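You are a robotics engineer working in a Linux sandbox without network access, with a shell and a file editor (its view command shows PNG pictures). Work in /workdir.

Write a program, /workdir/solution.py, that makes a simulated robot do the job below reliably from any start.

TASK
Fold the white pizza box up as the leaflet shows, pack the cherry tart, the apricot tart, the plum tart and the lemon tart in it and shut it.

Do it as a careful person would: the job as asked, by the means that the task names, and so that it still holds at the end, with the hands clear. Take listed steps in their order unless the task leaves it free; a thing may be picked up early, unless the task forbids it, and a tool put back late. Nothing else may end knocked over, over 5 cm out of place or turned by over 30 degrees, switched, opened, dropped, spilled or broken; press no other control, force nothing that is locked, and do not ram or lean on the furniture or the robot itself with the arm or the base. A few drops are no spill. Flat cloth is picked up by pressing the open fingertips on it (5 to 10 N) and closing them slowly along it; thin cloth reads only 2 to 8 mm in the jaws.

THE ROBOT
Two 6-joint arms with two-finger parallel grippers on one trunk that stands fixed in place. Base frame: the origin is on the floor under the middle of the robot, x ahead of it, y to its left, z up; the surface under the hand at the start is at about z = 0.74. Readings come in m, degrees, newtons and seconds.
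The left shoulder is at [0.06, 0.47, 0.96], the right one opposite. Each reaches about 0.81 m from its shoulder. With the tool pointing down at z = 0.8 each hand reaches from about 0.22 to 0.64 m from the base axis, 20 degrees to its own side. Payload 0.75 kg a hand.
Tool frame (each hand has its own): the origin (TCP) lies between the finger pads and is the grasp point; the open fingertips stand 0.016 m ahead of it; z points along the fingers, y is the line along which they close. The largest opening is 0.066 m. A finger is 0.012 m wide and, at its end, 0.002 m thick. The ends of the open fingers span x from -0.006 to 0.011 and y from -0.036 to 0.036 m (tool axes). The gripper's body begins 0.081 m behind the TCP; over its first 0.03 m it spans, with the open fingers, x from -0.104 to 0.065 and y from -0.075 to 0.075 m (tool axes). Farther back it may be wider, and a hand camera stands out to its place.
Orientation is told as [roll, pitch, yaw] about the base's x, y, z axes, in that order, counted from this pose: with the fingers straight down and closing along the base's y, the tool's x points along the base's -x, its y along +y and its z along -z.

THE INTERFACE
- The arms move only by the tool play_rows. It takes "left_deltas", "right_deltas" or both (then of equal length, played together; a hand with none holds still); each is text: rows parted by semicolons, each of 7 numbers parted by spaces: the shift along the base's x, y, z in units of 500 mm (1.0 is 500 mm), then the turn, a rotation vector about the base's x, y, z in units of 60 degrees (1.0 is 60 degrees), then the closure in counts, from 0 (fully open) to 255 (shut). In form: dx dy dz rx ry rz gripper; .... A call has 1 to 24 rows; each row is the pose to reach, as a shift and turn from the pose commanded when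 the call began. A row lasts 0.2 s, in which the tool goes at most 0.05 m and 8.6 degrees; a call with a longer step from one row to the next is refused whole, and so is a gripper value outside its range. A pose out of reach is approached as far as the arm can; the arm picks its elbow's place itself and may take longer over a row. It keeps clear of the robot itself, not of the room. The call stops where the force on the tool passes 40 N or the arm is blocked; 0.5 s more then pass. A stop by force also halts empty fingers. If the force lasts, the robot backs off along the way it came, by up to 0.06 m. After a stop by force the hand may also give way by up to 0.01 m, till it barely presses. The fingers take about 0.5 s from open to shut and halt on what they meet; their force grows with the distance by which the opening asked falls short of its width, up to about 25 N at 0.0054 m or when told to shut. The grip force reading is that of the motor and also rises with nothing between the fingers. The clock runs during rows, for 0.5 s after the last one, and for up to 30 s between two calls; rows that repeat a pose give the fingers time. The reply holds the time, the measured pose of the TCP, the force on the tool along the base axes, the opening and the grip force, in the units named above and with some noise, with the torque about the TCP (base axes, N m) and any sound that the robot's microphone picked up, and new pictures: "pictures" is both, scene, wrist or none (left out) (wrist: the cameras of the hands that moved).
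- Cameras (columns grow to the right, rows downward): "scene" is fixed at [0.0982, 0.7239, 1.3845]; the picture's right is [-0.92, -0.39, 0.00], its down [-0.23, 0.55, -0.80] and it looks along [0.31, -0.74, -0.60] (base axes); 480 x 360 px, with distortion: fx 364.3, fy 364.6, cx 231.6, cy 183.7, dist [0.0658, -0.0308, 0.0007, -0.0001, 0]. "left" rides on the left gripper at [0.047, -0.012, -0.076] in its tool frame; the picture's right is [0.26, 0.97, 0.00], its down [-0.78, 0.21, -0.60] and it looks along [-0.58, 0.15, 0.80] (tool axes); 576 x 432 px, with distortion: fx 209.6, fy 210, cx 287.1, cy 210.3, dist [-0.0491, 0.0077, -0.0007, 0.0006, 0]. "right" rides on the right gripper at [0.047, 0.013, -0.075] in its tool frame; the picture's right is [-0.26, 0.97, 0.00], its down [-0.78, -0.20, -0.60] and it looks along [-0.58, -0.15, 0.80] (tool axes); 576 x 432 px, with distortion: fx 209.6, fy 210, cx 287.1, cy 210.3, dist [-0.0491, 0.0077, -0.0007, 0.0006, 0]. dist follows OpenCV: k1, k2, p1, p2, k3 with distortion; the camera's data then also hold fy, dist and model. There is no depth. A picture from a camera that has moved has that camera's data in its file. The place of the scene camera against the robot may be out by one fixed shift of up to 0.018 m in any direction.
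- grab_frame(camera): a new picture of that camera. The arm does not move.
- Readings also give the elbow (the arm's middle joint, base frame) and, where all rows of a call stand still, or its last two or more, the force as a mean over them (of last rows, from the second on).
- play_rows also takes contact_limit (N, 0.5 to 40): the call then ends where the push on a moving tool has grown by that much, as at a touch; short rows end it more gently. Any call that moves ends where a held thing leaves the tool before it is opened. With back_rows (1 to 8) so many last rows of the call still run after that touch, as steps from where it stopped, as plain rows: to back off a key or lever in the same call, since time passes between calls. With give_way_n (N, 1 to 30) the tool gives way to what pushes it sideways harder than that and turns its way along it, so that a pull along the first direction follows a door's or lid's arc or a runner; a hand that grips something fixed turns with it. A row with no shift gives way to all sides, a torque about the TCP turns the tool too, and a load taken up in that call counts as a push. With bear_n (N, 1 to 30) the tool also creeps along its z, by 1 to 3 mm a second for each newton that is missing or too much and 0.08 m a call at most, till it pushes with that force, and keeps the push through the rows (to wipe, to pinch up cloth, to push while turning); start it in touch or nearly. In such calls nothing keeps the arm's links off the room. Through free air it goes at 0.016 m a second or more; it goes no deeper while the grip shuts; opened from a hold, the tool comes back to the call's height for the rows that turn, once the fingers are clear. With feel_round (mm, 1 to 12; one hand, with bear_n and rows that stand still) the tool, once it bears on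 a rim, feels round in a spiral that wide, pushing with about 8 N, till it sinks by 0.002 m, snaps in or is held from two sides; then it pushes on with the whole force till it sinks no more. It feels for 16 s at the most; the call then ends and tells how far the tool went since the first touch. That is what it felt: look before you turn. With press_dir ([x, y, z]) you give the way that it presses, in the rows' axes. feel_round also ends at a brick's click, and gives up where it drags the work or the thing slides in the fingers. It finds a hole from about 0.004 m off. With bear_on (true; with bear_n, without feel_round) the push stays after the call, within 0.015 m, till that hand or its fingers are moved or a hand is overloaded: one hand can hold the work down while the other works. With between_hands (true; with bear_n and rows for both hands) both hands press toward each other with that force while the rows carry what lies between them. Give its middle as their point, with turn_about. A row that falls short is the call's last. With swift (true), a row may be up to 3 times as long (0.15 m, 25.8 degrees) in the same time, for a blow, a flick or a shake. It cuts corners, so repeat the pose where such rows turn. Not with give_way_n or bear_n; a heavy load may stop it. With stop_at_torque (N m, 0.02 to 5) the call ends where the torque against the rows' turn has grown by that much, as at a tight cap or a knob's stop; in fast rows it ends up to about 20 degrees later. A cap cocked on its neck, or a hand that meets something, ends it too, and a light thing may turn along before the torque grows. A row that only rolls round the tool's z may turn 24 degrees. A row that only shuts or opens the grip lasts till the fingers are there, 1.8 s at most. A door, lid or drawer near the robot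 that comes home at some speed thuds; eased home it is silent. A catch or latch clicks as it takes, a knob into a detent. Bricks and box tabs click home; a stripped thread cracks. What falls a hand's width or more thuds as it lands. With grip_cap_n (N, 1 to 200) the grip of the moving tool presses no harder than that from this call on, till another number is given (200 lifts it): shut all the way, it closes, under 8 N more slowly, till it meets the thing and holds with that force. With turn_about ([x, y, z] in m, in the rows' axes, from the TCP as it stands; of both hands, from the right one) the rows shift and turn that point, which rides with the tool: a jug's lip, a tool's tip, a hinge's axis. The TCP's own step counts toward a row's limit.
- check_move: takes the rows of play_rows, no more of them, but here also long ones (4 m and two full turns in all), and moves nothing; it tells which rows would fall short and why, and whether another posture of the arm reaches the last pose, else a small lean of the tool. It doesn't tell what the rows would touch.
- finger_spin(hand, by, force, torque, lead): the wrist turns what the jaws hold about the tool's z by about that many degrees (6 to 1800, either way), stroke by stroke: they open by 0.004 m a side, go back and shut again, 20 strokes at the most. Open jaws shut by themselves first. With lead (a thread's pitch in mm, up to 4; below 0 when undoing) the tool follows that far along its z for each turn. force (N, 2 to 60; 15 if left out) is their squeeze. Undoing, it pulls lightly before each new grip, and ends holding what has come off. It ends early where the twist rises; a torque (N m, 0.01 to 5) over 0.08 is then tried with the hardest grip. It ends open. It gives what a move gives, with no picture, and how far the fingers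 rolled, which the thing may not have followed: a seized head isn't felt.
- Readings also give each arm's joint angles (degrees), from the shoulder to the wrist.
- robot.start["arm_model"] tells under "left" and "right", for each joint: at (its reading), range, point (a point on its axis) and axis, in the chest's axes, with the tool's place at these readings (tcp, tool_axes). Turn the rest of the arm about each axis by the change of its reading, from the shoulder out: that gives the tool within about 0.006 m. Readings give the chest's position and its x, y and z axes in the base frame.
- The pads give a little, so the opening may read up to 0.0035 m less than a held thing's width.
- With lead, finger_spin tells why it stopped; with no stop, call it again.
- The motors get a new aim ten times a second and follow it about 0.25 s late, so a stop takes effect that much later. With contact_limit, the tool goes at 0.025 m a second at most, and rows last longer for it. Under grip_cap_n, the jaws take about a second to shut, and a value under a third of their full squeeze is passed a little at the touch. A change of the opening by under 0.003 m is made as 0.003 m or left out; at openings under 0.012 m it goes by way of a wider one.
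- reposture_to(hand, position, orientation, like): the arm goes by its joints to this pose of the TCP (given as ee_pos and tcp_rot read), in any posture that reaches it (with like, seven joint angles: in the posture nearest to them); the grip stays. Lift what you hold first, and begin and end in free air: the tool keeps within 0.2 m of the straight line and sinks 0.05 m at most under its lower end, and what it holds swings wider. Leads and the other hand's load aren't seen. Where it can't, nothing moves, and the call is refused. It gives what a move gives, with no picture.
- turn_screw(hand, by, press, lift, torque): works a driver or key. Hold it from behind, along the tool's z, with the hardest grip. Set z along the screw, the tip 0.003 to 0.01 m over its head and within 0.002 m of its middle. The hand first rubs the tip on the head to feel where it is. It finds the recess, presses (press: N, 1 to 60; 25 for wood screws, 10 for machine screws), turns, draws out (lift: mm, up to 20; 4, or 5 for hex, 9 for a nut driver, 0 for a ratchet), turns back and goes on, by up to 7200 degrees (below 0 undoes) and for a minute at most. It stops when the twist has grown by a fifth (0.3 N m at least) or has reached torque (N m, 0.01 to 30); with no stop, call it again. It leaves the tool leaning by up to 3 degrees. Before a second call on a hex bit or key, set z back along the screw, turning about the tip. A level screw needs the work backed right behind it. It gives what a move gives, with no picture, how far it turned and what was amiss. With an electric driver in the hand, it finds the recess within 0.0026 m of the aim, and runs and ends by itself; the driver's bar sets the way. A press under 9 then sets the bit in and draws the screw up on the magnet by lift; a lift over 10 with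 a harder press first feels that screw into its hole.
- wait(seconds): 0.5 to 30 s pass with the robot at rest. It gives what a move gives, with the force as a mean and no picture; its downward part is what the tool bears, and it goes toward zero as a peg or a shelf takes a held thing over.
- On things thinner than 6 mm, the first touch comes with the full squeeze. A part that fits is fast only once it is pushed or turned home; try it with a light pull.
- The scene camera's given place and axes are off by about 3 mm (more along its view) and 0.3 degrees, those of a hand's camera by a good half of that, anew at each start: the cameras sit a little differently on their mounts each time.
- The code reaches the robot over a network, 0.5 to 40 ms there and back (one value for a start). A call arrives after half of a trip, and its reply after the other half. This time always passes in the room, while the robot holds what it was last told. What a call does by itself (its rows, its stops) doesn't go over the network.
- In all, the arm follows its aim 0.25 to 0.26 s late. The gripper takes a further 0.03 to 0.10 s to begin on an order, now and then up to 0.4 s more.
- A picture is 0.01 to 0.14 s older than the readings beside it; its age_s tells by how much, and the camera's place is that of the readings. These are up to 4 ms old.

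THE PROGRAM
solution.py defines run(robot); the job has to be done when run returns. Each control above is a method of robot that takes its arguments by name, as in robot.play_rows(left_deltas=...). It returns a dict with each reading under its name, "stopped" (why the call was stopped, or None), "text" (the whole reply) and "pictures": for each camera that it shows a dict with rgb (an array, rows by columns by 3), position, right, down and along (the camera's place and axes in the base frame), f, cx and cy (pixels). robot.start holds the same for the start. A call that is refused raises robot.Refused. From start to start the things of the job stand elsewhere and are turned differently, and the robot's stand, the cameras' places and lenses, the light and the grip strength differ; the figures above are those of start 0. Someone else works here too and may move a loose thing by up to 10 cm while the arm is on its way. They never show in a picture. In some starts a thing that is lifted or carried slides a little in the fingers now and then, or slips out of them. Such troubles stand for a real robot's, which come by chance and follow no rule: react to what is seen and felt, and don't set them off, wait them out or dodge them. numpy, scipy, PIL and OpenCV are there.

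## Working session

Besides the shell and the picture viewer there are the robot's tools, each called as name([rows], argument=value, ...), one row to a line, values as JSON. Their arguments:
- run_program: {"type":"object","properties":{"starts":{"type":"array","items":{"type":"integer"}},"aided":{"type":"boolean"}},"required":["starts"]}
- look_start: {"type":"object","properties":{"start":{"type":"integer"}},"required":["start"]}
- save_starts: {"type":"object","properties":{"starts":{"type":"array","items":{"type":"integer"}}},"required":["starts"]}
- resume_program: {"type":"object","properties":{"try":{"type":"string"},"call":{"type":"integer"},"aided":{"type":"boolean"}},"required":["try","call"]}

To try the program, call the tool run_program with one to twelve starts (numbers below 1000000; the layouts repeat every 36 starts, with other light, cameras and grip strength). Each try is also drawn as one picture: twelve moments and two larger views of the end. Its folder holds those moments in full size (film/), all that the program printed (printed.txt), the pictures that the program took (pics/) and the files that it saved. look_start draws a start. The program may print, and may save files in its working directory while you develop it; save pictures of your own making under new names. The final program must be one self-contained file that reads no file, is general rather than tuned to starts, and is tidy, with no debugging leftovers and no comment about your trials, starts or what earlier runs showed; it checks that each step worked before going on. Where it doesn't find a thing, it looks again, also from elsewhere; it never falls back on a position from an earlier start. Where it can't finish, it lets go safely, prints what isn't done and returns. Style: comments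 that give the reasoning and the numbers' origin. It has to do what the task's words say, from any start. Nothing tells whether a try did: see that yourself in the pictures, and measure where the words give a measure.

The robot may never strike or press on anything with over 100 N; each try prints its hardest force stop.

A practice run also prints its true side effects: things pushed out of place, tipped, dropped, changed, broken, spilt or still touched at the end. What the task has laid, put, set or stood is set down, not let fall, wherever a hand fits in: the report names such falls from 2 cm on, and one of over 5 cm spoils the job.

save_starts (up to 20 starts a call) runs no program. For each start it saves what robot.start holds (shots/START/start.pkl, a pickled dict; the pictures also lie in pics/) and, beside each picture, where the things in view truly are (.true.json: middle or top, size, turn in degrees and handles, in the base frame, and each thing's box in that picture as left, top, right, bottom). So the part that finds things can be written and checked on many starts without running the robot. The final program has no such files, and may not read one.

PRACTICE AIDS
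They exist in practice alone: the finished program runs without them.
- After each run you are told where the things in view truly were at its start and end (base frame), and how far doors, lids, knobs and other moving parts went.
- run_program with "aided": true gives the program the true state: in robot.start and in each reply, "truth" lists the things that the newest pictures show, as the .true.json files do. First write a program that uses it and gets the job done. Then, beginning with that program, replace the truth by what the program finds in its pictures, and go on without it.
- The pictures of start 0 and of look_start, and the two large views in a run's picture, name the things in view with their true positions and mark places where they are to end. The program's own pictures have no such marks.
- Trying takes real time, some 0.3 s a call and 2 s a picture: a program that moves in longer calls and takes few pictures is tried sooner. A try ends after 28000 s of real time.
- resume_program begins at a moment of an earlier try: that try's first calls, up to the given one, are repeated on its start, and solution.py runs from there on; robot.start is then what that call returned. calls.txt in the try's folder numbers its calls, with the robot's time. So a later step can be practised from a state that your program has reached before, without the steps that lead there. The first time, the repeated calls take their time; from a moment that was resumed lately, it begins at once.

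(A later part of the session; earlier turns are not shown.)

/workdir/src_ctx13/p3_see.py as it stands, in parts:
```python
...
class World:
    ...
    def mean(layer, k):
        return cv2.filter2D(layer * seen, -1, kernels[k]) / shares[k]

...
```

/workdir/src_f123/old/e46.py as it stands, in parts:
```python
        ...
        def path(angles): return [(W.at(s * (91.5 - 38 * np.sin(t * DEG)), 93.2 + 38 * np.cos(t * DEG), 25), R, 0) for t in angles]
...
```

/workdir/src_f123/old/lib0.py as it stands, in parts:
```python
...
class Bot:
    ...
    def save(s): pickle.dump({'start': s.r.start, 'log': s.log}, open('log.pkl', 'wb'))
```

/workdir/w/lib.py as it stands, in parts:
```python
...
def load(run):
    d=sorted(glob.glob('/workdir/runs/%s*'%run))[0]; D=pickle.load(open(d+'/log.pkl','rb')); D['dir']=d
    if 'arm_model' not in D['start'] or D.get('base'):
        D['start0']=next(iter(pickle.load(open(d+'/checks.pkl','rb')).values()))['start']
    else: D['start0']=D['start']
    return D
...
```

```bash
cd /workdir; cp -r src src_ok140; ls runs/140_start125; ls runs/140_start125/pics | tail -60 | head -30; sed -n 570,610p runs/140_start125/calls.txt | cut -c1-150; cat src/z_dbg.py
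```

```text
calls.txt
checks.pkl
film
film.png
log.pkl
out.txt
pics
printed.txt
solution.py
701_scene.json
701_scene.png
702_left.json
702_left.png
703_right.json
703_right.png
708_scene.json
708_scene.png
709_left.json
709_left.png
710_right.json
710_right.png
717_scene.json
717_scene.png
718_left.json
718_left.png
719_right.json
719_right.png
724_scene.json
724_scene.png
725_left.json
725_left.png
726_right.json
726_right.png
733_scene.json
733_scene.png
734_left.json
734_left.png
735_right.json
735_right.png
570 982.7 s play_rows
571 985.5 s play_rows
572 985.5 s grab_frame
573 987.2 s play_rows
574 987.3 s grab_frame
575 990.1 s play_rows
576 991.9 s play_rows
577 993.5 s play_rows
578 995.0 s play_rows
579 1001.1 s play_rows
580 1003.1 s play_rows
581 1004.9 s play_rows
582 1006.4 s play_rows
583 1009.1 s play_rows
584 1012.2 s play_rows
585 1014.8 s play_rows
586 1015.9 s play_rows
587 1017.6 s play_rows
588 1017.7 s grab_frame
589 1019.4 s play_rows
590 1019.4 s grab_frame
591 1028.3 s play_rows
592 1029.8 s play_rows
593 1032.0 s play_rows
594 1033.4 s reposture_to
595 1034.5 s play_rows
596 1036.5 s play_rows
597 1037.9 s reposture_to
598 1039.0 s play_rows
599 1039.0 s grab_frame
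600 1039.0 s grab_frame
601 1039.1 s grab_frame
602 1044.0 s reposture_to
603 1045.1 s play_rows
604 1046.1 s reposture_to
605 1047.2 s play_rows
606 1047.2 s grab_frame
607 1047.3 s grab_frame
608 1047.3 s grab_frame
609 1052.8 s play_rows
610 1054.9 s play_rows


# ======== development only ========
import sys, pickle, time, traceback, os, glob, json, copy
np.set_printoptions(precision=1, suppress=True, linewidth=220)
CFG = json.load(open('/workdir/cfg.json'))
TRUE = {'front': 'front wall', 'top': 'wall top', 'inner': 'inner wall', 'back': 'back wall', 'lid': 'lid', 'flap': 'lid flap'}
def true_name(n, sense):
    if n in TRUE: return 'white pizza box ' + TRUE[n]
    lr = 'right' if (n[-1] == '+') == (sense > 0) else 'left'
    return 'white pizza box %s %s' % (lr, n[:-1].replace('wing', 'lid wing'))
def short(n): return n.replace('front ear', 'fe').replace('back ear', 'be')
class Proxy:
    def __init__(s, robot):
        s._r = robot; s.start = robot.start; s.Refused = robot.Refused; s.log = []; s.truth = {}; s.job = None; s.base = 0; s.pics = 0; s.replay = []
        s.time = robot.start.get('time', 0); s.last = robot.start; s.seen(robot.start)
    def seen(s, rep):
        s.fresh = set()
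        for t in rep.get('truth') or []:
            s.truth[t['name']] = t; s.fresh.add(t['name'])
    def n(s): return s.base + len(s.log)
    def __getattr__(s, name):
        def call(**kw):
            where = [f.name for f in traceback.extract_stack()[:-1] if f.name not in ('move', 'play', 'call', 'arrive', 'guide', 'views', '<listcomp>', 'prepared', 'attempt', 'run', '<lambda>', 'dbg_observe')][-2:]
            try:
                if s.replay:
                    old = s.replay.pop(0)
                    if old['name'] != name or old['args'] != kw: print(s.n() + 1, 'REPLAY DIFFERS', name, old['name'])
                    if 'refused' in old: raise s.Refused(old['refused'])
                    rep = old['rep']
                else: rep = getattr(s._r, name)(**kw)
            except Exception as e:
                s.log.append({'name': name, 'args': kw, 'rep': {}, 'refused': str(e), 'tag': where[-1]}); print('REFUSED', name, str(e)[:300]); raise
            s.log.append({'name': name, 'args': kw, 'rep': rep, 'tag': '/'.join(where)})
            W = s.job.world
            s.log[-1]['state'] = dict(x=W.x.copy(), P=W.P.astype(np.float32) if rep.get('pictures') else None, level={h: s.job.hands[h].level for h in HANDS}, goal={h: a.goal.copy() for h, a in W.arms.items()})
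            if rep.get('pictures'): s.seen(rep); s.pics += 1
            if 'left_ee_pos' in rep: s.last = rep
            if rep.get('stopped'): print(s.n(), 'STOPPED', where, rep['stopped'][:110])
            for line in rep.get('text', '').split('\n'):
                if 'heard' in line.lower() or 'reach' in line: print(s.n(), 'TEXT', where, line[:200])
            if name == 'play_rows' and where[-1] in CFG.get('peek', []):
                cam = 'right' if 'right_deltas' in kw else 'left'
                pic = s._r.grab_frame(camera='right' if where[-1] == 'tuck_flap' else cam); s.log.append({'name': 'grab_frame', 'args': {}, 'rep': pic, 'tag': 'peek', 'state': s.log[-1]['state']}); s.seen(pic)
                print(s.n() - 1, 'peek', where[-1], 'w%.1f f%.1f' % (rep[cam + '_width'] / MM, rep[cam + '_finger_force']), ' '.join('%s=%.0f' % (short(n), a) for n, a in true_angles(s).items() if true_name(n, W.sense) in s.fresh and a > 3 and not (W.locked and n in LOCKED_FOLDS)), np.array(s.truth.get('white pizza box wall top', {}).get('centre', [0, 0]))[:2] / MM)
            return rep
        return call
def true_angles(P):
    return {n: P.truth[true_name(n, P.job.world.sense)]['now'] for n in NAMES[1:] if true_name(n, P.job.world.sense) in P.truth}
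def state_text(P, before):
    W = P.job.world; b = P.truth.get('white pizza box'); A = true_angles(P); txt = 'box %.0f %.0f %.1f' % (*W.x[PLACE][:2] / MM, W.x[YAW] / DEG)
    if b: txt += ' err %.1f %.1f %.1f' % (*(W.x[PLACE][:2] - b['centre'][:2]) / MM, (W.x[YAW] / DEG - b['yaw'] + 180) % 360 - 180)
    for k, n in enumerate(NAMES[1:], 1):
        if before[k] > 3.5 or n in A and abs(A[n] - W.angle(n)) > 4:
            txt += ' %s=%.1f~%.0f' % (short(n), W.angle(n), W.doubt(n)) + ('(%s%.1f)' % ('' if true_name(n, W.sense) in P.fresh else '?', A[n]) if n in A else '')
    return txt
_fit = World.fit
def dbg_fit(self, views):
    before = np.sqrt(np.diag(self.P)[FOLDS]) / DEG; q = _fit(self, views); P = PROXY
    print(P.n(), ' ', P.log[-1]['tag'] if P.log else '', ''.join(v.arm.name[0] if v.arm else 's' for v in views), 'q%.2f' % q, state_text(P, before), 'play %.2f' % max(np.abs(a.errors[PLAY]).max() / DEG for a in self.arms.values()))
    return q
World.fit = dbg_fit
_sight = World.sight_fingertips
def dbg_sight(self, view):
    e = view.arm.errors[EYE_SHIFT].copy(); ok = _sight(self, view); print('   tips', view.arm.name, ok, e / MM, '->', view.arm.errors[EYE_SHIFT] / MM); return ok
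World.sight_fingertips = dbg_sight
class Over(BaseException): pass
_move = Rig.move
def dbg_move(self, *a, **k):
    if CFG.get('hook') and PROXY.n() >= CFG['hook']:
        CFG['hook'] = 0; exec(open('/workdir/w/exp.py').read(), {**globals(), 'job': self}); raise Over
    return _move(self, *a, **k)
Rig.move = dbg_move
def run(robot):
    global PROXY
    sys.stdout = open('out.txt', 'w', buffering=1); t0 = time.time()
    P = PROXY = Proxy(robot); checks = {}; first = 0
    if 'arm_model' not in robot.start or robot.start.get('time', 0) > 0:
        run_dir, first = CFG['resume']
        c = pickle.load(open(sorted(glob.glob('/workdir/runs/%s*' % run_dir))[0] + '/checks.pkl', 'rb'))[first]
        P.start = c['start']; job = Job(P); P.base = c['call']; P.truth = {**c['truth'], **P.truth}
        job.world.x[:], job.world.P = c['x'], c['P']
        for k in ('tarts', 'clicks', 'packed'): setattr(job, k, c[k])
        for h, hand in job.hands.items():
            hand.level, hand.bias = c['hands'][h][:2]; hand.pin = c['hands'][h][2] if len(c['hands'][h]) > 2 else round(-c['arms'][h]['push'][2])
            for k, v in c['arms'][h].items(): setattr(hand.arm, k, v)
        start = c['start']; job.edge = c.get('edge', 0.0); job.sides_raised = first > 3; job.world.calibrated = True
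        job.world.locked = bool(job.clicks and first > 6)
        if CFG.get('replay'):
            D = pickle.load(open(sorted(glob.glob('/workdir/runs/%s*' % run_dir))[0] + '/log.pkl', 'rb')); P.replay = D['log'][c['call'] - D['base']:CFG['replay'] - D['base']]
    else:
        job = Job(P); start = {k: v for k, v in robot.start.items() if k != 'pictures'}
    P.job = job
    try:
        for k, (what, step) in enumerate(job.steps()):
            if k < first: continue
            checks[k] = copy.deepcopy(dict(call=P.n(), start=start, x=job.world.x, P=job.world.P, tarts=job.tarts, clicks=job.clicks, packed=job.packed, edge=job.edge, truth=P.truth,
                hands={h: (v.level, v.bias, v.pin) for h, v in job.hands.items()}, arms={h: {f: getattr(a, f) for f in ('goal', 'sent', 'way', 'trim', 'opening', 'push', 'q', 'reading', 'width')} for h, a in job.world.arms.items()}))
            print('== STEP', k, what, 'call', P.n(), 't%.0f' % P.last.get('time', 0), 'real %.0f' % (time.time() - t0), 'level %.1f %.1f' % tuple(h.level for h in job.hands.values()), 'edge %.3f' % job.edge if k == 1 else '')
            if k >= CFG['until']: break
            if not job.attempt(what, step, CFG['tries']): print('GAVE UP'); break
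        else:
            print('DONE', P.n(), 'pics', P.pics, 'real %.0f' % (time.time() - t0), {short(n): round(a) for n, a in true_angles(P).items()}); job.finish()
    except Over: pass
    except Exception: print(traceback.format_exc())
    finally:
        pickle.dump({'start': robot.start, 'log': P.log, 'base': P.base}, open('log.pkl', 'wb')); pickle.dump(checks, open('checks.pkl', 'wb'))
```

```bash
cd /workdir; sed -n 1,330p src/p3_see.py
```

```text
# ---------------------------------------------------------------------------------------------
# Seeing. One Kalman filter holds the errors of both arms and of the scene camera, the place of
# the box and the angle of each fold. Every picture corrects it by the card's edges.

def block(xs, ys, zs):
    return np.array([(x, y, z) for x in xs for y in ys for z in zs]) * MM


def finger_corners(width, s):
    """Corners of a finger in the tool frame: a wedge that thickens toward its root."""
    w = width / 2 / MM
    levels = [((-0.5, 9.5), (0, 2.5), 16), ((-12, 25), (2, 21), -36), ((-17, 32), (3, 25), -49), ((-19, 27), (4, 26), -68)]
    return np.vstack([block(xs, [s * (w + y) for y in ys], [z]) for xs, ys, z in levels])


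def arm_solids(arm):
    """Corner points of convex solids that cover an arm: those that its own camera may see, and the rest."""
    p, R, _, points = arm.true_pose(arm.q)
    jaws = [finger_corners(arm.width, s) for s in SIDES]
    if arm.opening == 0 and arm.width > 30 * MM:        # a tart is between them
        jaws.append(block((-22, 28), (-28, 28), (0, 22)))
    body = [block((-35, 35), (-70, 70), (-70, -125)), block((-110, 65), (-25, 25), (-75, -135)),
            block((-35, 35), (-35, 35), (-125, -225))]
    cube = block((-45, 45), (-45, 45), (-45, 45))
    links = [np.vstack([points[a] + cube, points[b] + cube]) for a, b in ((0, 1), (1, 2), (2, 4))]
    return [solid @ R.T + p for solid in jaws] + links[:2], [solid @ R.T + p for solid in body] + links[2:]


# The robot's own shelf, just over the table; in short lengths, since a long one bends in the lens
SHELF = [block((50, 178), (y, y + 110), (765, 810)) for y in range(-550, 550, 110)]
CELL = 3 * MM       # PLAN is a grid over all of the table that the arms can reach
PLAN = np.stack(np.meshgrid(np.arange(0.08, 0.82, CELL), np.arange(-0.74, 0.74, CELL), indexing="ij"), 2)


class View:
    """One picture with its lens; the camera's pose comes from the filter."""

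    def __init__(self, picture, arm=None):
        self.arm = arm
        self.rgb = cv2.GaussianBlur(picture["rgb"].astype(np.float32), (0, 0), 0.7)
        self.shade = np.log(self.rgb.mean(2) + 12)
        self.warmth = (self.rgb[..., 0] - self.rgb[..., 2]) / (self.rgb.sum(2) + 30)
        self.focal = np.array([picture["f"], picture.get("fy", picture["f"])])
        self.centre = np.array([picture["cx"], picture["cy"]])
        self.dist = np.array(picture.get("dist", np.zeros(5)), float)
        axes = Rotation.from_matrix(np.column_stack([picture[k] for k in ("right", "down", "along")])).as_matrix()
        self.told = np.array(picture["position"], float), axes
        self.eye, self.axes = self.told
        if arm:
            self.q, (p, R) = arm.q.copy(), arm.reading
            self.mount = R.T @ (self.eye - p), R.T @ axes

    def project(self, points):
        """Pixels of points, and whether each lies before the camera and in the picture."""
        local = (points - self.eye) @ self.axes
        xy = local[:, :2] / np.maximum(local[:, 2:], 0.004)
        r2 = (xy ** 2).sum(1, keepdims=True)
        k1, k2, p1, p2, k3 = self.dist
        r = np.minimum(r2, 3.5 if self.arm else 1.0)    # the lens model holds only so far out
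        cross = 2 * xy[:, :1] * xy[:, 1:]
        tangential = (r2 == r) * (cross * [p1, p2] + (r + 2 * xy ** 2) * [p2, p1])
        pixels = (xy * (1 + r * (k1 + r * (k2 + r * k3))) + tangential) * self.focal + self.centre
        inside = (pixels > 3).all(1) & (pixels < np.array(self.shade.shape[::-1]) - 4).all(1)
        return pixels, inside & (local[:, 2] > 0.02)

    def plan(self, level, *layers):
        """Layers of the picture as they lie on a level plane (PLAN), and where that is in sight."""
        pixels, seen = self.project(np.column_stack([PLAN.reshape(-1, 2), np.full(PLAN.size // 2, level)]))
        pixels = pixels.astype(np.float32).reshape(PLAN.shape)
        hidden, *layers = (cv2.remap(layer, pixels, None, cv2.INTER_LINEAR) for layer in (self.hidden, *layers))
        steep = np.linalg.norm(PLAN - self.eye[:2], axis=2) < 2.5 * (self.eye[2] - level)
        return seen.reshape(steep.shape) & steep & (hidden == 0), *layers

    def hide(self, solids):
        """Mark the pixels behind these solids as unusable."""
        mask = np.zeros(self.shade.shape, np.uint8)
        for corners in solids:
            depth = (corners - self.eye) @ self.axes[:, 2] - 0.005
            a, b = np.nonzero((depth[:, None] > 0) & (depth[None] <= 0))
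            cuts = corners[a] + (corners[b] - corners[a]) * (depth[a] / (depth[a] - depth[b]))[:, None]
            front = np.vstack([corners[depth > 0], cuts])
            if len(front) > 2:
                # straight edges bend in the lens, so points between the corners count too
                between = np.vstack([(front[:, None] * t + front[None] * (1 - t)).reshape(-1, 3) for t in (0.25, 0.5)])
                pixels = np.clip(self.project(between)[0], -20000, 20000)
                cv2.fillConvexPoly(mask, cv2.convexHull(pixels.astype(np.int32)), 1)
        if self.arm:
            mask[int(0.8 * len(mask)):] = 1             # the finger rail
        self.hidden = cv2.dilate(mask, np.ones((11, 11) if self.arm else (5, 5), np.uint8))

    def across(self, points, along):
        """Pixels, image normals, and pixels per metre across lines through these points."""
        pixels, seen = self.project(points)
        slopes = np.stack([(self.project(points + 1e-4 * e)[0] - pixels) / 1e-4 for e in np.eye(3)], 2)
        tangent = np.einsum("nij,nj->ni", slopes, along)
        normal = tangent[:, ::-1] * [1, -1] / (np.linalg.norm(tangent, axis=1)[:, None] + 1e-9)
        return pixels, seen, normal, np.einsum("ni,nij->nj", normal, slopes), np.linalg.norm(tangent, axis=1)

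    def profiles(self, pixels, normal, half):
        """Brightness (log) and warmth across lines in half-pixel steps, and where they may be used."""
        steps = np.arange(-half, half + 0.1, 0.5)
        rows, cols = (pixels[:, i:i + 1] + normal[:, i:i + 1] * steps for i in (1, 0))
        shade, warmth = (sum(map_coordinates(layer, [rows + d * normal[:, :1], cols - d * normal[:, 1:]], order=1,
                                             mode="nearest") for d in (-2, 0, 2)) / 3
                         for layer in (self.shade, self.warmth))
        return steps, shade, warmth, map_coordinates(self.hidden, [rows, cols], order=0, cval=1) == 0


def peak(steps, score, strength):
    """Place of the best-scoring crest in each row of strengths, refined on a parabola."""
    a, b, c = strength[:, :-2], strength[:, 1:-1], strength[:, 2:]
    score = score[:, 1:-1] * (b >= a) * (b >= c)
    best = np.arange(len(score)), score.argmax(1)
    shift = 0.25 * (a - c)[best] / np.minimum((a - 2 * b + c)[best], -1e-9)
    return steps[1:-1][best[1]] + np.clip(shift, -0.25, 0.25), score[best] > 0


ARM_STATE = {"left": slice(0, 30), "right": slice(30, 60)}
SCENE, PLACE, TILT, FOLDS = slice(60, 66), slice(66, 69), slice(69, 72), slice(72, 72 + len(NAMES))
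SIZE = FOLDS.stop
YAW = TILT.start + 2
VAGUE = 12              # a fold in more doubt than this (degrees) is looked for, not just corrected
# A finger's outline as its camera sees it, from and to (tool frame, y outward from the pad):
# its end, its far ridge and its near ridge. Measured in pictures.
FINGER_LINES = np.array([[(8, -0.3, 16), (1, -0.3, 16)], [(-1.7, 0, 13), (-7.7, 1.5, -4)],
                         [(8.7, 6, 13), (13.3, 9.8, -4)]]) * MM


class World:
    def __init__(self, start):
        self.x = np.zeros(SIZE)
        self.arms = {hand: Arm(hand, start, self.x[ARM_STATE[hand]]) for hand in HANDS}
        self.locked = False             # whether the front wall's tabs are in their slots
        self.forget()

    def forget(self):
        """Go back to what is known before any picture: a flat blank, in the middle of the arms' reach."""
        self.calibrated = False
        self.x[:] = 0
        self.x[PLACE] = 0.42, 0, TABLE + CARD / 2
        self.P = np.diag(np.r_[ARM_SPREAD, ARM_SPREAD, [10 * MM] * 3, [0.3 * DEG] * 3, 0.02, 0.02, 0.3 * MM,
                               0.05 * DEG, 0.05 * DEG, 3 * DEG, [0.2 * DEG] * len(NAMES)] ** 2)

    # ---- the box as now believed

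    @property
    def sense(self):
        """1 with the lid to the robot's left. With -1 the box's frame is mirrored, so that
        its x still points away from the robot and the hands merely swap their parts."""
        return 1 if np.cos(self.x[YAW]) > 0 else -1

    def box_axes(self):
        return turn(UP * self.x[YAW]) * [self.sense, 1, 1]

    def at(self, x, y, z=0.0):
        """Base-frame point for millimetres in the box's frame, z counted from the table."""
        return np.r_[self.x[PLACE][:2], TABLE] + self.towards(x, y, z) * MM

    def towards(self, x, y, z=0.0):
        return self.box_axes() @ np.array([x, y, z], float)

    def local(self, point):
        return self.box_axes().T @ (point - self.at(0, 0)) / MM

    def angle(self, name):
        return self.x[FOLDS][NAMES.index(name)] / DEG

    def doubt(self, name):
        k = FOLDS.start + NAMES.index(name)
        return np.sqrt(self.P[k, k]) / DEG

    def frames(self, **angles):
        folds = self.x[FOLDS].copy()
        for name, angle in angles.items():
            folds[NAMES.index(name)] = angle * DEG
        return panel_frames(turn(np.r_[self.x[TILT][:2], 0]) @ self.box_axes(), self.x[PLACE], folds)

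    def corners(self):
        """The corners of each panel as it now stands."""
        return [np.c_[PANELS[name][3], np.zeros(len(PANELS[name][3]))] @ R.T + t for name, (R, t) in self.frames().items()]

    def top(self):
        """Height of the box's highest corner over the table (mm)."""
        return (np.vstack(self.corners())[:, 2].max() - TABLE) / MM

    def reset(self, k, value, spread):
        self.x[k] = value
        self.P[k, :] = self.P[:, k] = 0
        self.P[k, k] = spread ** 2

    def expect(self, name, angle, spread):
        self.reset(FOLDS.start + NAMES.index(name), angle * DEG, spread * DEG)

    def lock(self):
        self.locked = True
        for name, angle in LOCKED_FOLDS.items():
            self.expect(name, angle, 0.3)

    def forget_play(self, arm):
        for k in np.arange(SIZE)[ARM_STATE[arm.name]][PLAY]:
            self.reset(k, 0, JOINT_PLAY)

    def loosen(self, shift, x=0, y=0):
        """Allow for the box having slid by (x, y), give or take shift (mm), for its raised folds
        having crept, and for the joints' play."""
        self.x[PLACE] += self.towards(x, y) * MM
        spread = np.zeros(SIZE)
        spread[PLACE][:2], spread[YAW] = shift * MM, shift / 3 * DEG
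        spread[FOLDS] = [DEG * (self.angle(name) > 3 and self.doubt(name) < 3 and not (self.locked and name in LOCKED_FOLDS))
                         for name in NAMES]
        for state in ARM_STATE.values():
            spread[state][PLAY] = JOINT_PLAY / 3
        self.P += np.diag(spread ** 2)

    # ---- cameras

    def view(self, name, picture):
        view = View(picture, self.arms.get(name))
        self.aim(view)
        solids = list(SHELF)
        for hand, arm in self.arms.items():
            ahead, behind = arm_solids(arm)
            solids += ahead if hand == name else ahead + behind
        view.hide(solids)
        return view

    def aim(self, view):
        """Set the view's true pose; return how its shift and turn follow the state."""
        by_state = np.zeros((6, SIZE))
        if view.arm is None:
            view.eye, view.axes = view.told[0] + self.x[SCENE][:3], turn(self.x[SCENE][3:]) @ view.told[1]
            by_state[:, SCENE] = np.eye(6)
            return by_state
        arm, e = view.arm, view.arm.errors
        p, R, axes, points = arm.true_pose(view.q)
        view.eye, view.axes = p + R @ (view.mount[0] + e[EYE_SHIFT]), R @ turn(e[EYE_TURN]) @ view.mount[1]
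        J = by_state[:, ARM_STATE[arm.name]]
        J[:, ZERO] = J[:, PLAY] = np.vstack([np.cross(axes, view.eye - points).T, axes.T])
        J[:, FLEX] = J[:, ZERO] * levers(p, R, axes, points)
        J[:3, FOOT_SHIFT], J[:3, EYE_SHIFT], J[3:, EYE_TURN] = np.eye(3), R, R
        J[:, FOOT_TURN] = np.vstack([-skew(view.eye - points[0]), np.eye(3)])
        return by_state

    # ---- measuring

    def marks_in(self, view, frames, chosen):
        """Those of the chosen marks that this view should show, and what each should look like."""
        if self.angle("top") + self.angle("inner") > 170:
            chosen = chosen & ~MARK_IN_HEM
        panel, kind = MARK_PANEL[chosen], MARK_KIND[chosen]
        Rs, ts = (np.array([frames[name][i] for name in NAMES]) for i in (0, 1))
        R = Rs[panel]
        points = np.einsum("nij,nj->ni", R, MARK_POINT[chosen]) + ts[panel]
        out, face = np.einsum("nij,nj->ni", R, MARK_OUT[chosen]), R[:, :, 2]
        _, seen, normal, slope, stretch = view.across(points, np.cross(face, out))
        scale = np.linalg.norm(slope, axis=1) + 1e-9
        facing = (slope * out).sum(1) / scale
        normal, slope = (v * np.where(facing < 0, -1, 1)[:, None] for v in (normal, slope))
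        back = view.eye - points
        thick = (slope * face).sum(1) * CARD            # pixels that the cut covers
        band = (kind == FLUTED) & ((back * out).sum(1) > 0) & (np.abs(thick) > 2.5)
        # a band is seen even edge-on, so its line of sight is tried a little clear of the card
        seen &= (band | (np.abs(facing) > 0.08)) & (
            first_hit(frames, view.eye, points + out * MM * band[:, None])[1] > np.linalg.norm(back, axis=1) - 4 * MM)
        # white card ends at the face that lies farther out in the picture; at a brown cut, at the nearer face
        nearer = points + face * (np.sign((back * face).sum(1)) * CARD / 2)[:, None]
        rim = points + face * (np.sign(thick) * CARD / 2)[:, None]
        beyond = slope / scale[:, None] ** 2
        behind = first_hit(frames, view.eye, rim + 1.5 * beyond)[0]
        level = (behind >= 0) & (np.abs((Rs[behind, :, 2] * face).sum(1)) > 0.97)
        line = (kind == SLOT) | (kind == HINGE) & level
        clear = (behind < 0) & (first_hit(frames, view.eye, rim + 5 * beyond)[0] < 0) & ~line & ~band
        step = (behind >= 0) & ~level & ~line & ~band
        near_face = line | step & (kind == HINGE) | (kind == FLUTED)
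        points = np.where(band[:, None], points, np.where(near_face[:, None], nearer, rim))
        # beyond x = 0.63 the white leaflet or the wall may lie behind an edge, so that it needn't show
        ground = view.eye[:2] - back[:, :2] * ((view.eye[2] - TABLE) / np.maximum(back[:, 2], 1e-6))[:, None]
        dark = (ground[:, 0] < 0.63) & (np.abs(ground[:, 1]) < 0.6)
        marks = dict(panel=panel, points=points, pixels=view.project(points)[0], normal=normal, slope=slope,
                     clear=clear, band=band, slot=kind == SLOT, line=line, sure=clear | band | (kind == SLOT),
                     due=clear & dark | band | (kind == SLOT),
                     weight=np.minimum(1.0, stretch * 5.5 * MM / 7))    # crowded marks repeat one another
        return {key: value[seen & (clear | band | line | step)] for key, value in marks.items()}

    def strengths(self, view, marks, half):
        """How much each place across the marks looks as it should; 1 is the least that counts."""
        steps, shade, warmth, usable = view.profiles(marks["pixels"], marks["normal"], half + 4)
        fall = -2 * gaussian_filter1d(shade, 1.5, axis=1, order=1)
        dip, ridge = (gaussian_filter1d(v - v.mean(1, keepdims=True), 5, axis=1, order=2, truncate=5) * 25
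                      for v in (shade, -warmth))
        clear, band, slot, line = (marks[key][:, None] for key in ("clear", "band", "slot", "line"))
        # card is over twice as bright as the table; folds and creases differ by a few per cent
        strength = np.select([clear, band, slot, line], [fall / 0.06, ridge / 0.012, dip / 0.05, dip / 0.008],
                             np.abs(fall) / 0.012)
        strength[~marks["sure"][:, None] & (gaussian_filter1d(np.abs(fall), 4, axis=1) > 0.07)] = 0
        return steps[8:-8], strength[:, 8:-8] * usable[:, 8:-8], usable[:, 8:-8]

    def jacobian(self, view, frames, marks):
        """Change of each mark's place across its line with the state."""
        points, slope = marks["points"], marks["slope"]
        H = -np.hstack([slope, np.cross(points - view.eye, slope)]) @ self.aim(view)
        H[:, PLACE], H[:, TILT] = slope, np.cross(points - self.x[PLACE], slope)
        for k, name in enumerate(NAMES[1:], 1):
            (R, t), (_, point, axis, _) = frames[name], PANELS[name]
            lever = np.cross(points - R @ point - t, slope) @ (R @ axis) * self.sense
            H[:, FOLDS.start + k] = MOVED_BY[marks["panel"], k] * lever
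        return H

    def vague(self):
        return np.sqrt(np.diag(self.P)[FOLDS]) > VAGUE * DEG

    def update(self, views):
        """Fit the state to the views. Returns the share of the card's outline found in place.

        An arm that isn't calibrated yet may fit the wrong edges while the other views fit
        well, so then its own share counts too.
        """
        start, inverse = self.x.copy(), np.linalg.inv(self.P)
        chosen = ~MOVED_BY[MARK_PANEL][:, self.vague()].any(1)
        # the search band starts as wide as the doubt and narrows to the sharpness of an edge
        for narrow in (1, 0.8, 0.6, 0.45, 0.3, 0.2, 0.12, 0.06, 0, 0):
            frames, information, pull = self.frames(), inverse.copy(), inverse @ (start - self.x)
            found, due = np.zeros((2, len(views)))
            for k, view in enumerate(views):
                self.aim(view)
                marks = self.marks_in(view, frames, chosen)
                if not len(marks["panel"]):
                    continue
```

```bash
cd /workdir; sed -n 330,525p src/p3_see.py; python3 -c "
from PIL import Image
import glob
fs=['572_left','574_left','588_left','590_left']
im=Image.new('RGB',(1152,864))
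for i,f in enumerate(fs):
    im.paste(Image.open('runs/140_start125/pics/%s.png'%f),((i%2)*576,(i//2)*432))
im.save('w/h1.png')
"
```

```text
                    continue
                H = self.jacobian(view, frames, marks)
                wide = 1.2 + narrow * np.minimum(np.sqrt(((H @ self.P) * H).sum(1)), 16)
                steps, strength, usable = self.strengths(view, marks, np.ceil(2.5 * wide.max()))
                near = np.exp(-0.5 * (steps / (1.5 * wide[:, None])) ** 2) * (np.abs(steps) < 2.5 * wide[:, None])
                offset, ok = peak(steps, np.sqrt(np.maximum(strength, 0)) * (strength > 1) * near, strength)
                ok &= marks["sure"] | (wide < 4)        # faint lines are mistaken from afar
                noise = np.where(marks["sure"], 1.0, 2.5) * np.maximum(1, wide / 2)
                weight = ok * marks["weight"] / noise ** 2 / (1 + (offset / wide) ** 2) ** 2
                information += (H * weight[:, None]).T @ H
                pull += H.T @ (weight * offset)
                counted = marks["due"] * usable[:, len(steps) // 2] * marks["weight"]
                found[k], due[k] = (counted * ok * (np.abs(offset) < 2)).sum(), counted.sum()
            self.x += np.linalg.solve(information, pull)
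        self.P = np.linalg.inv(information)
        for view in views:
            self.aim(view)
        alone = [(found[k] + 5) / (due[k] + 5) for k, view in enumerate(views) if view.arm and not self.calibrated]
        return min([found.sum() / max(due.sum(), 10), *alone])

    def agreement(self, views, frames, chosen):
        """Chosen marks that are found near their place, less half of those that are missing."""
        total = 0.0
        for view in views:
            marks = self.marks_in(view, frames, chosen)
            if len(marks["panel"]):
                _, strength, usable = self.strengths(view, marks, 3)
                found = np.clip(strength.max(1) - 0.5, 0, 1)
                total += (marks["weight"] * usable.all(1) * np.select([marks["due"], marks["sure"]], [1.5 * found - 0.5, found], 0.2 * found - 0.1)).sum()
        return total

    def scan(self, views, name):
        """The angle at which a vague fold best agrees with the views; None if none does."""
        k = NAMES.index(name)
        others = self.vague() & (np.arange(len(NAMES)) != k)
        chosen = MOVED_BY[MARK_PANEL, k] & ~MOVED_BY[MARK_PANEL][:, others].any(1)
        middle, doubt = self.angle(name), self.doubt(name)
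        angles = np.arange(max(-3, middle - 2 * doubt), min(110, middle + 2 * doubt), 2.0)
        scores = np.array([self.agreement(views, self.frames(**{name: angle}), chosen) for angle in angles])
        scores = gaussian_filter1d(scores, 0.7)
        return angles[scores.argmax()] if scores.max() > 1.5 else None

    def fit(self, views):
        """Like update, but vague folds are looked for first, with the box fitted without them."""
        names = [name for name, vague in zip(NAMES, self.vague()) if vague]
        if names:
            before = self.x.copy(), self.P.copy()
            self.update(views)
            found = {}
            for name in names:
                angle = self.scan(views, name)
                if angle is not None:
                    found[name] = angle
                    self.expect(name, angle, 4)
            self.x[:], self.P = before
            for name, angle in found.items():
                self.expect(name, angle, 4)
        return self.update(views)

    # ---- finding the box afresh

    def likeness(self, view, card):
        """For each cell of PLAN: how well the card's outline would fit with the box shifted there."""
        half = 150
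        shape = np.zeros((2 * half + 1,) * 2, np.uint8)
        for corners in self.corners():
            rays = corners - view.eye
            shadow = view.eye + rays * ((TABLE - view.eye[2]) / np.minimum(rays[:, 2], -0.02))[:, None]
            cells = (shadow - self.x[PLACE])[:, 1::-1] / CELL + half
            cv2.fillConvexPoly(shape, np.round(np.clip(cells, -5000, 5000)).astype(np.int32), 1)
        around = cv2.dilate(shape, np.ones((17, 17), np.uint8)) - shape
        template = shape / max(shape.sum(), 1) - around / max(around.sum(), 1)
        return cv2.filter2D(card, -1, template.astype(np.float32), borderType=cv2.BORDER_CONSTANT)

    def search(self, views, turns, reach, blur):
        """Place and yaw, within these turns (degrees) and reach (m) of the present ones, at which
        the bright patch in the views best fits the box. The views may disagree by blur (m)."""
        cards = []
        for view in views:
            seen, shade, warmth = view.plan(TABLE, view.shade, view.warmth)
            seen &= warmth < np.median(view.warmth) + 0.08      # neither crust nor a wooden floor
            levels = np.clip(shade * 40, 0, 255).astype(np.uint8)
            split = cv2.threshold(levels[seen], 0, 255, cv2.THRESH_OTSU)[0] if seen.any() else 0
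            cards.append((np.where(levels > split, 1, -1) * seen).astype(np.float32))
        within = np.linalg.norm(PLAN - self.x[PLACE][:2], axis=2) < reach
        slack = np.ones((2 * int(blur / CELL) + 1,) * 2, np.uint8)
        yaw, results = self.x[YAW], []
        for change in turns:
            self.x[YAW] = yaw + change * DEG
            maps = [self.likeness(view, card) for view, card in zip(views, cards)]
            score = np.where(within, sum(cv2.dilate(m, slack) + m / 2 for m in maps), -np.inf)
            results.append((score.max(), *PLAN.reshape(-1, 2)[score.argmax()], self.x[YAW]))
        self.x[YAW] = yaw
        return max(results)[1:]

    def place(self, x, y, yaw, shift, turned):
        self.reset(PLACE.start, x, shift * MM)
        self.reset(PLACE.start + 1, y, shift * MM)
        self.reset(YAW, yaw, turned * DEG)

    # ---- the fingertips

    def sight_fingertips(self, view):
        """Learn from the outline of the open fingers how the camera sits; False if it doesn't show."""
        arm, prior = view.arm, self.x.copy()
        lines = np.vstack([FINGER_LINES * [1, s, 1] + [0, s * arm.width / 2, 0] for s in SIDES])
        along = np.repeat(lines[:, 1] - lines[:, 0], 5, 0)
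        points = np.repeat(lines[:, 0], 5, 0) + along * np.tile(np.linspace(0.1, 0.9, 5), 6)[:, None]
        inside = np.repeat(lines.reshape(2, -1, 3).mean(1), 15, 0)
        for half in (11, 6, 3, 3):
            self.aim(view)
            p, R = arm.true_pose(view.q)[:2]
            pixels, _, normal, slope, _ = view.across(points @ R.T + p, along @ R.T)
            outward = np.sign(((pixels - view.project(inside @ R.T + p)[0]) * normal).sum(1))
            steps, shade = view.profiles(pixels, normal * outward[:, None], half + 4)[:2]
            rise = gaussian_filter1d(np.exp(shade), 1.5, axis=1, order=1)[:, 8:-8]
            offset, ok = peak(steps[8:-8], rise * (rise > 0.03 * np.exp(shade[:, 8:-8])), rise)
            H = np.zeros((len(points), SIZE))
            H[:, ARM_STATE[arm.name]][:, EYE_SHIFT] = -slope @ R
            H[:, ARM_STATE[arm.name]][:, EYE_TURN] = -np.cross(points @ R.T + p - view.eye, slope) @ R
            noise = np.where(ok, 0.4 + 0.6 * np.abs(offset) / np.sqrt(half), 1e3)
            gain = self.P @ H.T @ np.linalg.inv(H @ self.P @ H.T + np.diag(noise ** 2))
            self.x[:] = prior + gain @ (offset * outward + H @ (self.x - prior))
        if np.sum(ok & (np.abs(offset) < 0.7)) < 24:
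            self.x[:] = prior
            return False
        self.P -= gain @ H @ self.P
        return True


def table_edge(view):
    """The x at which the grey table begins, if the view shows the wooden floor before it; else 0."""
    seen, warmth = view.plan(TABLE, view.warmth)
    x, y = np.moveaxis(PLAN, 2, 0)
    seen &= np.abs(y) < 0.55
    if not seen[x > 0.35].any():
        return 0.0
    # Card is 0.04 warmer than the table, wood 0.13. So is a tart, but that is far shorter than 0.15 m.
    wood = seen & (warmth > np.median(warmth[seen & (x > 0.35)]) + 0.08)
    floor = (wood.sum(1) > np.maximum(0.4 * seen.sum(1), 0.15 / CELL)) & (x[:, 0] < 0.335)
    return (x[:, 0] * floor).max()


# ---- the tarts: dark cups, 56 mm wide and 22 mm high, with a rim of crust round the filling

TART_RADIUS, TART_TOP = 28 * MM, 21 * MM
# In the order of packing: hue of each filling (degrees, the table taken as grey), the log of its
# red against that of its crust, and its saturation; and by how much these vary.
FILLINGS = {"cherry": (2, -0.37, 0.8), "apricot": (28, 0.06, 0.87), "plum": (-8, -0.85, 0.48), "lemon": (47, 0.08, 0.8)}
FILLING_SPREAD = np.array([10, 0.2, 0.1])


def ring(inner, outer):
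    radius = np.hypot(*np.mgrid[-15:16, -15:16]) * CELL
    weights = np.clip(np.minimum(radius - inner, outer - radius) / CELL + 0.5, 0, 1)
    return (weights / weights.sum()).astype(np.float32)


def colour_of(filling, crust, table):
    """The figures of FILLINGS from these pixels. The glaze shines, so only the least blue quarter counts."""
    plain = filling[np.argsort(filling[:, 2])[:len(filling) // 4 + 1]].mean(0)
    red, green, blue = tint = plain / table
    return np.array([np.degrees(np.arctan2(np.sqrt(3) * (green - blue), 2 * red - green - blue)),
                     np.log((plain[0] + 8) / (np.median(crust[:, 0]) + 8)), np.ptp(tint) / tint.max()])


def find_tarts(view, level=TABLE):
    """name -> (middle, its spread in m) of the tarts standing on this level that the view shows."""
    seen, warmth, rgb = view.plan(level + TART_TOP, view.warmth, view.rgb)
    if not seen.any():
        return {}
    crust = np.clip((warmth - np.median(warmth[seen]) - 0.05) / 0.1, 0, 1)
    kernels = ring(21 * MM, TART_RADIUS), ring(TART_RADIUS + MM, 36 * MM), ring(6 * MM, 15 * MM)
    shares = [np.maximum(cv2.filter2D(seen.astype(np.float32), -1, k), 1e-3) for k in kernels]
    rim, around = (cv2.filter2D(crust * seen, -1, kernels[k]) / shares[k] for k in (0, 1))
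    score = (rim - around) * (np.minimum.reduce(shares) > 0.55)
    peaks = (score > 0.5) & (score == cv2.dilate(score, np.ones((15, 15), np.uint8)))
    guesses, found = [], {}
    for i, j in np.argwhere(peaks[2:-2, 2:-2]) + 2:
        near = slice(i - 2, i + 3), slice(j - 2, j + 3)
        weights = np.maximum(score[near] - 0.7 * score[i, j], 0)
        middle = np.einsum("ij,ijk->k", weights, PLAN[near]) / weights.sum()
        # an error of aim grows with the distance and with the slant of the view
        slanted = np.sum((np.r_[middle, level] - view.eye) ** 2) / (view.eye[2] - level)
        spread = MM + (0.02 if view.arm else 0.006) * slanted / shares[0][i, j] ** 2
        if spread < 16 * MM:
            radius = np.linalg.norm(PLAN - PLAN[i, j], axis=2) / MM
            colour = colour_of(*(rgb[seen & (radius > a) & (radius < b)] for a, b in ((5, 19), (21, 27))), np.median(rgb[seen], 0))
            guesses += [(np.linalg.norm((colour - usual) / FILLING_SPREAD), name, middle, spread) for name, usual in FILLINGS.items()]
    for unlike, name, middle, spread in sorted(guesses, key=lambda guess: guess[0]):
        if unlike < 6 and name not in found and all(middle is not other for other, _ in found.values()):
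            found[name] = middle, spread
    return foundTraceback (most recent call last):
  File "<string>", line 7, in <module>
    im.paste(Image.open('runs/140_start125/pics/%s.png'%f),((i%2)*576,(i//2)*432))
             ~~~~~~~~~~^^^^^^^^^^^^^^^^^^^^^^^^^^^^^^^^^^^
    fp = builtins.open(filename, "rb")
FileNotFoundError: [Errno 2] No such file or directory: 'runs/140_start125/pics/572_left.png'
```

```bash
cd /workdir; cat w/lib.py | head -60; cat > w/h1.py <<'E'
import pickle,sys,numpy as np
from PIL import Image
D=pickle.load(open('runs/140_start125/log.pkl','rb'))
im=Image.new('RGB',(1152,864))
for i,n in enumerate([572,574,588,590]):
    e=D['log'][n-1-D['base']]
    print(e['name'],e['tag'])
    im.paste(Image.fromarray(e['rep']['pictures']['left']['rgb']),((i%2)*576,(i//2)*432))
im.save('w/h1.png')
E
python3 w/h1.py; du -sh runs; df -h /workdir | tail -1; ls runs | wc -l; ls runs/*/log.pkl | wc -l
```

```text
import glob,pickle,json,time,sys
src=''.join(open(f).read() for f in sorted(glob.glob('/workdir/src/p[1-6]_*.py')))
exec(compile(src,'parts','exec'))
np.set_printoptions(precision=2, suppress=True, linewidth=200)
def shot(s):
    S=pickle.load(open(f'/workdir/shots/{s}/start.pkl','rb')); T={}
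    for f in glob.glob(f'/workdir/shots/{s}/pics/*.true.json'):
        for t in json.load(open(f))['things']: T[t['name']]=t
    return S,T
def load(run):
    d=sorted(glob.glob('/workdir/runs/%s*'%run))[0]; D=pickle.load(open(d+'/log.pkl','rb')); D['dir']=d
    if 'arm_model' not in D['start'] or D.get('base'):
        D['start0']=next(iter(pickle.load(open(d+'/checks.pkl','rb')).values()))['start']
    else: D['start0']=D['start']
    return D
def world_at(D,n):
    """World with the state that was logged at absolute call n, and arms as last read."""
    L=D['log']; i=n-D.get('base',0)-1
    W=World(D['start0']); st=L[i]['state']; W.x[:]=st["x"]; W.calibrated=True
    if st['P'] is not None: W.P=st['P'].astype(float); W.P=(W.P+W.P.T)/2+1e-12*np.eye(len(W.P))
    rep=next((e['rep'] for e in L[i::-1] if 'left_ee_pos' in e['rep']),D['start'])
    for h,a in W.arms.items(): a.read(rep)
    return W
def views_at(D,W,*ns):
    return [W.view(k,p) for n in ns for k,p in D['log'][n-D.get('base',0)-1]['rep']['pictures'].items()]
def draw(W,v,sc=2,frames=None):
    im=(255*(np.clip(v.rgb,0,255)/255)**0.75).astype(np.uint8)[:,:,::-1]; im=cv2.resize(im,None,fx=sc,fy=sc,interpolation=cv2.INTER_CUBIC)
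    m=W.marks_in(v,frames or W.frames(),np.ones(len(MARK_PANEL),bool))
    for p,c,b,s in zip(m['pixels'],m['clear'],m['band'],m['sure']):
        cv2.circle(im,tuple(np.round((p+0.5)*sc-0.5).astype(int)),1,(0,255,0) if c else (0,128,255) if b else (255,0,255) if s else (255,128,0),-1)
    return im
grab_frame set_to/measure
grab_frame measure/observe
grab_frame set_to/measure
grab_frame measure/observe
27G	runs
/dev/vda        252G   29G   53G  36% /
269
243
```

View /workdir/w/h1.png

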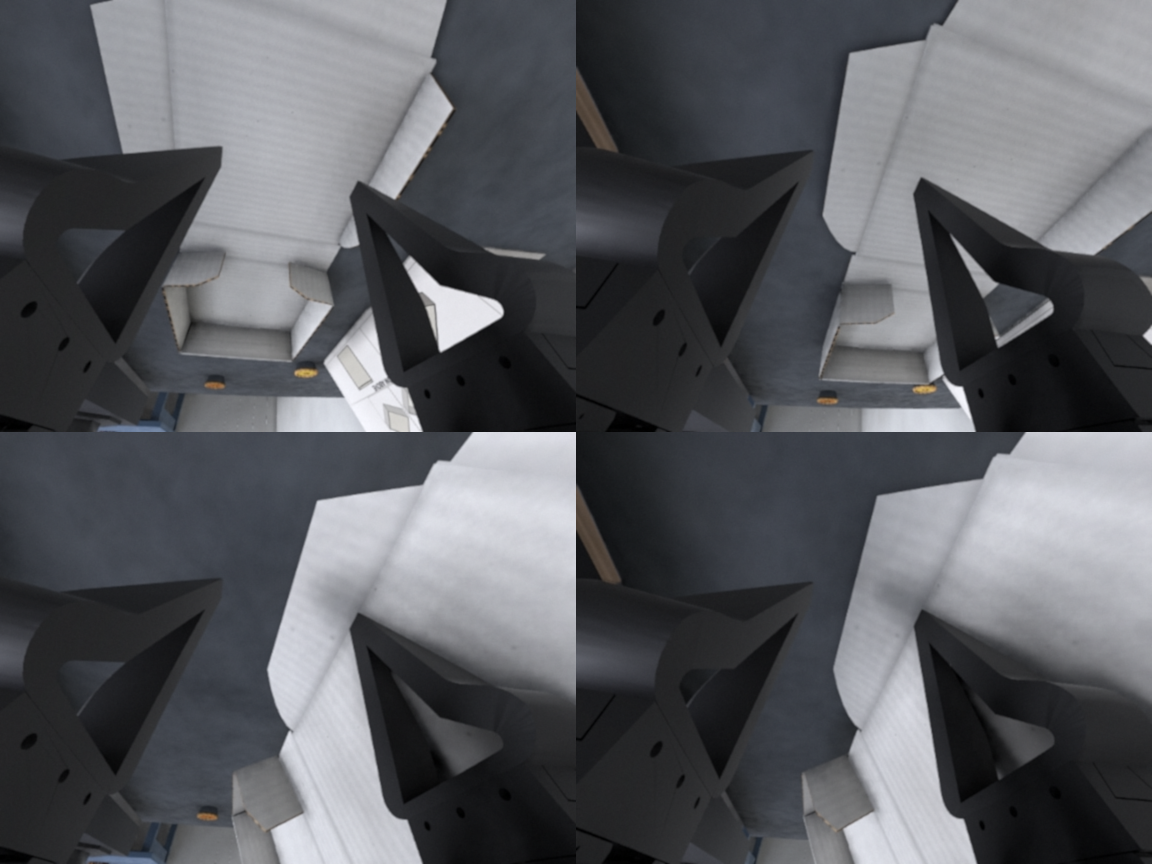

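```bash
cd /workdir; cat > w/h2.py <<'E'
import pickle,sys,glob,numpy as np,cv2,os
out=[]
def like(a,b):
    a,b=(np.log(cv2.GaussianBlur(p['rgb'].astype(np.float32),(0,0),0.7).mean(2)+12)[:345] for p in (a,b))
    ok=(a>np.log(12+1)) 
    c=np.corrcoef(a.ravel(),b.ravel())[0,1]
    t=(np.percentile(a,95)+np.percentile(a,30))/2
    A,B=a>t,b>t
    return c,(A&B).sum()/max((A|B).sum(),1)
for d in sorted(sum((glob.glob('runs/%s_*'%r) for r in sys.argv[1:]),[])):
    if not os.path.exists(d+'/log.pkl'): continue
    D=pickle.load(open(d+'/log.pkl','rb')); L=D['log']
    for i,e in enumerate(L):
        if e['tag']=='set_to/measure' and e['name']=='grab_frame' and i+2<len(L) and L[i+2]['name']=='grab_frame':
            h=e['args']['camera']
            try: c,u=like(e['rep']['pictures'][h],L[i+2]['rep']['pictures'][h])
            except Exception as x: continue
            out.append((c,u,d,i+1+D['base']))
print(len(out))
for k in (0,1):
    out.sort(key=lambda o:-o[k])
    for o in out[:8]: print('%.2f %.2f %s %d'%o)
    print()
E
time python3 w/h2.py 129 140 137 104
```

```text
1127
0.87 0.87 runs/140_start125 588
0.86 0.81 runs/104_start25 423
0.82 0.81 runs/129_start49 226
0.75 0.63 runs/129_start51 530
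0.75 0.62 runs/129_start51 543
0.75 0.62 runs/137_start106 550
0.75 0.63 runs/137_start106 536
0.75 0.61 runs/137_start106 566

0.87 0.87 runs/140_start125 588
0.86 0.81 runs/104_start25 423
0.82 0.81 runs/129_start49 226
0.73 0.64 runs/137_start109 563
0.74 0.63 runs/137_start107 480
0.75 0.63 runs/129_start51 530
0.68 0.63 runs/137_start112 788
0.70 0.63 runs/140_start118 493

real	0m34.923s
user	0m26.469s
sys	0m3.190s
```

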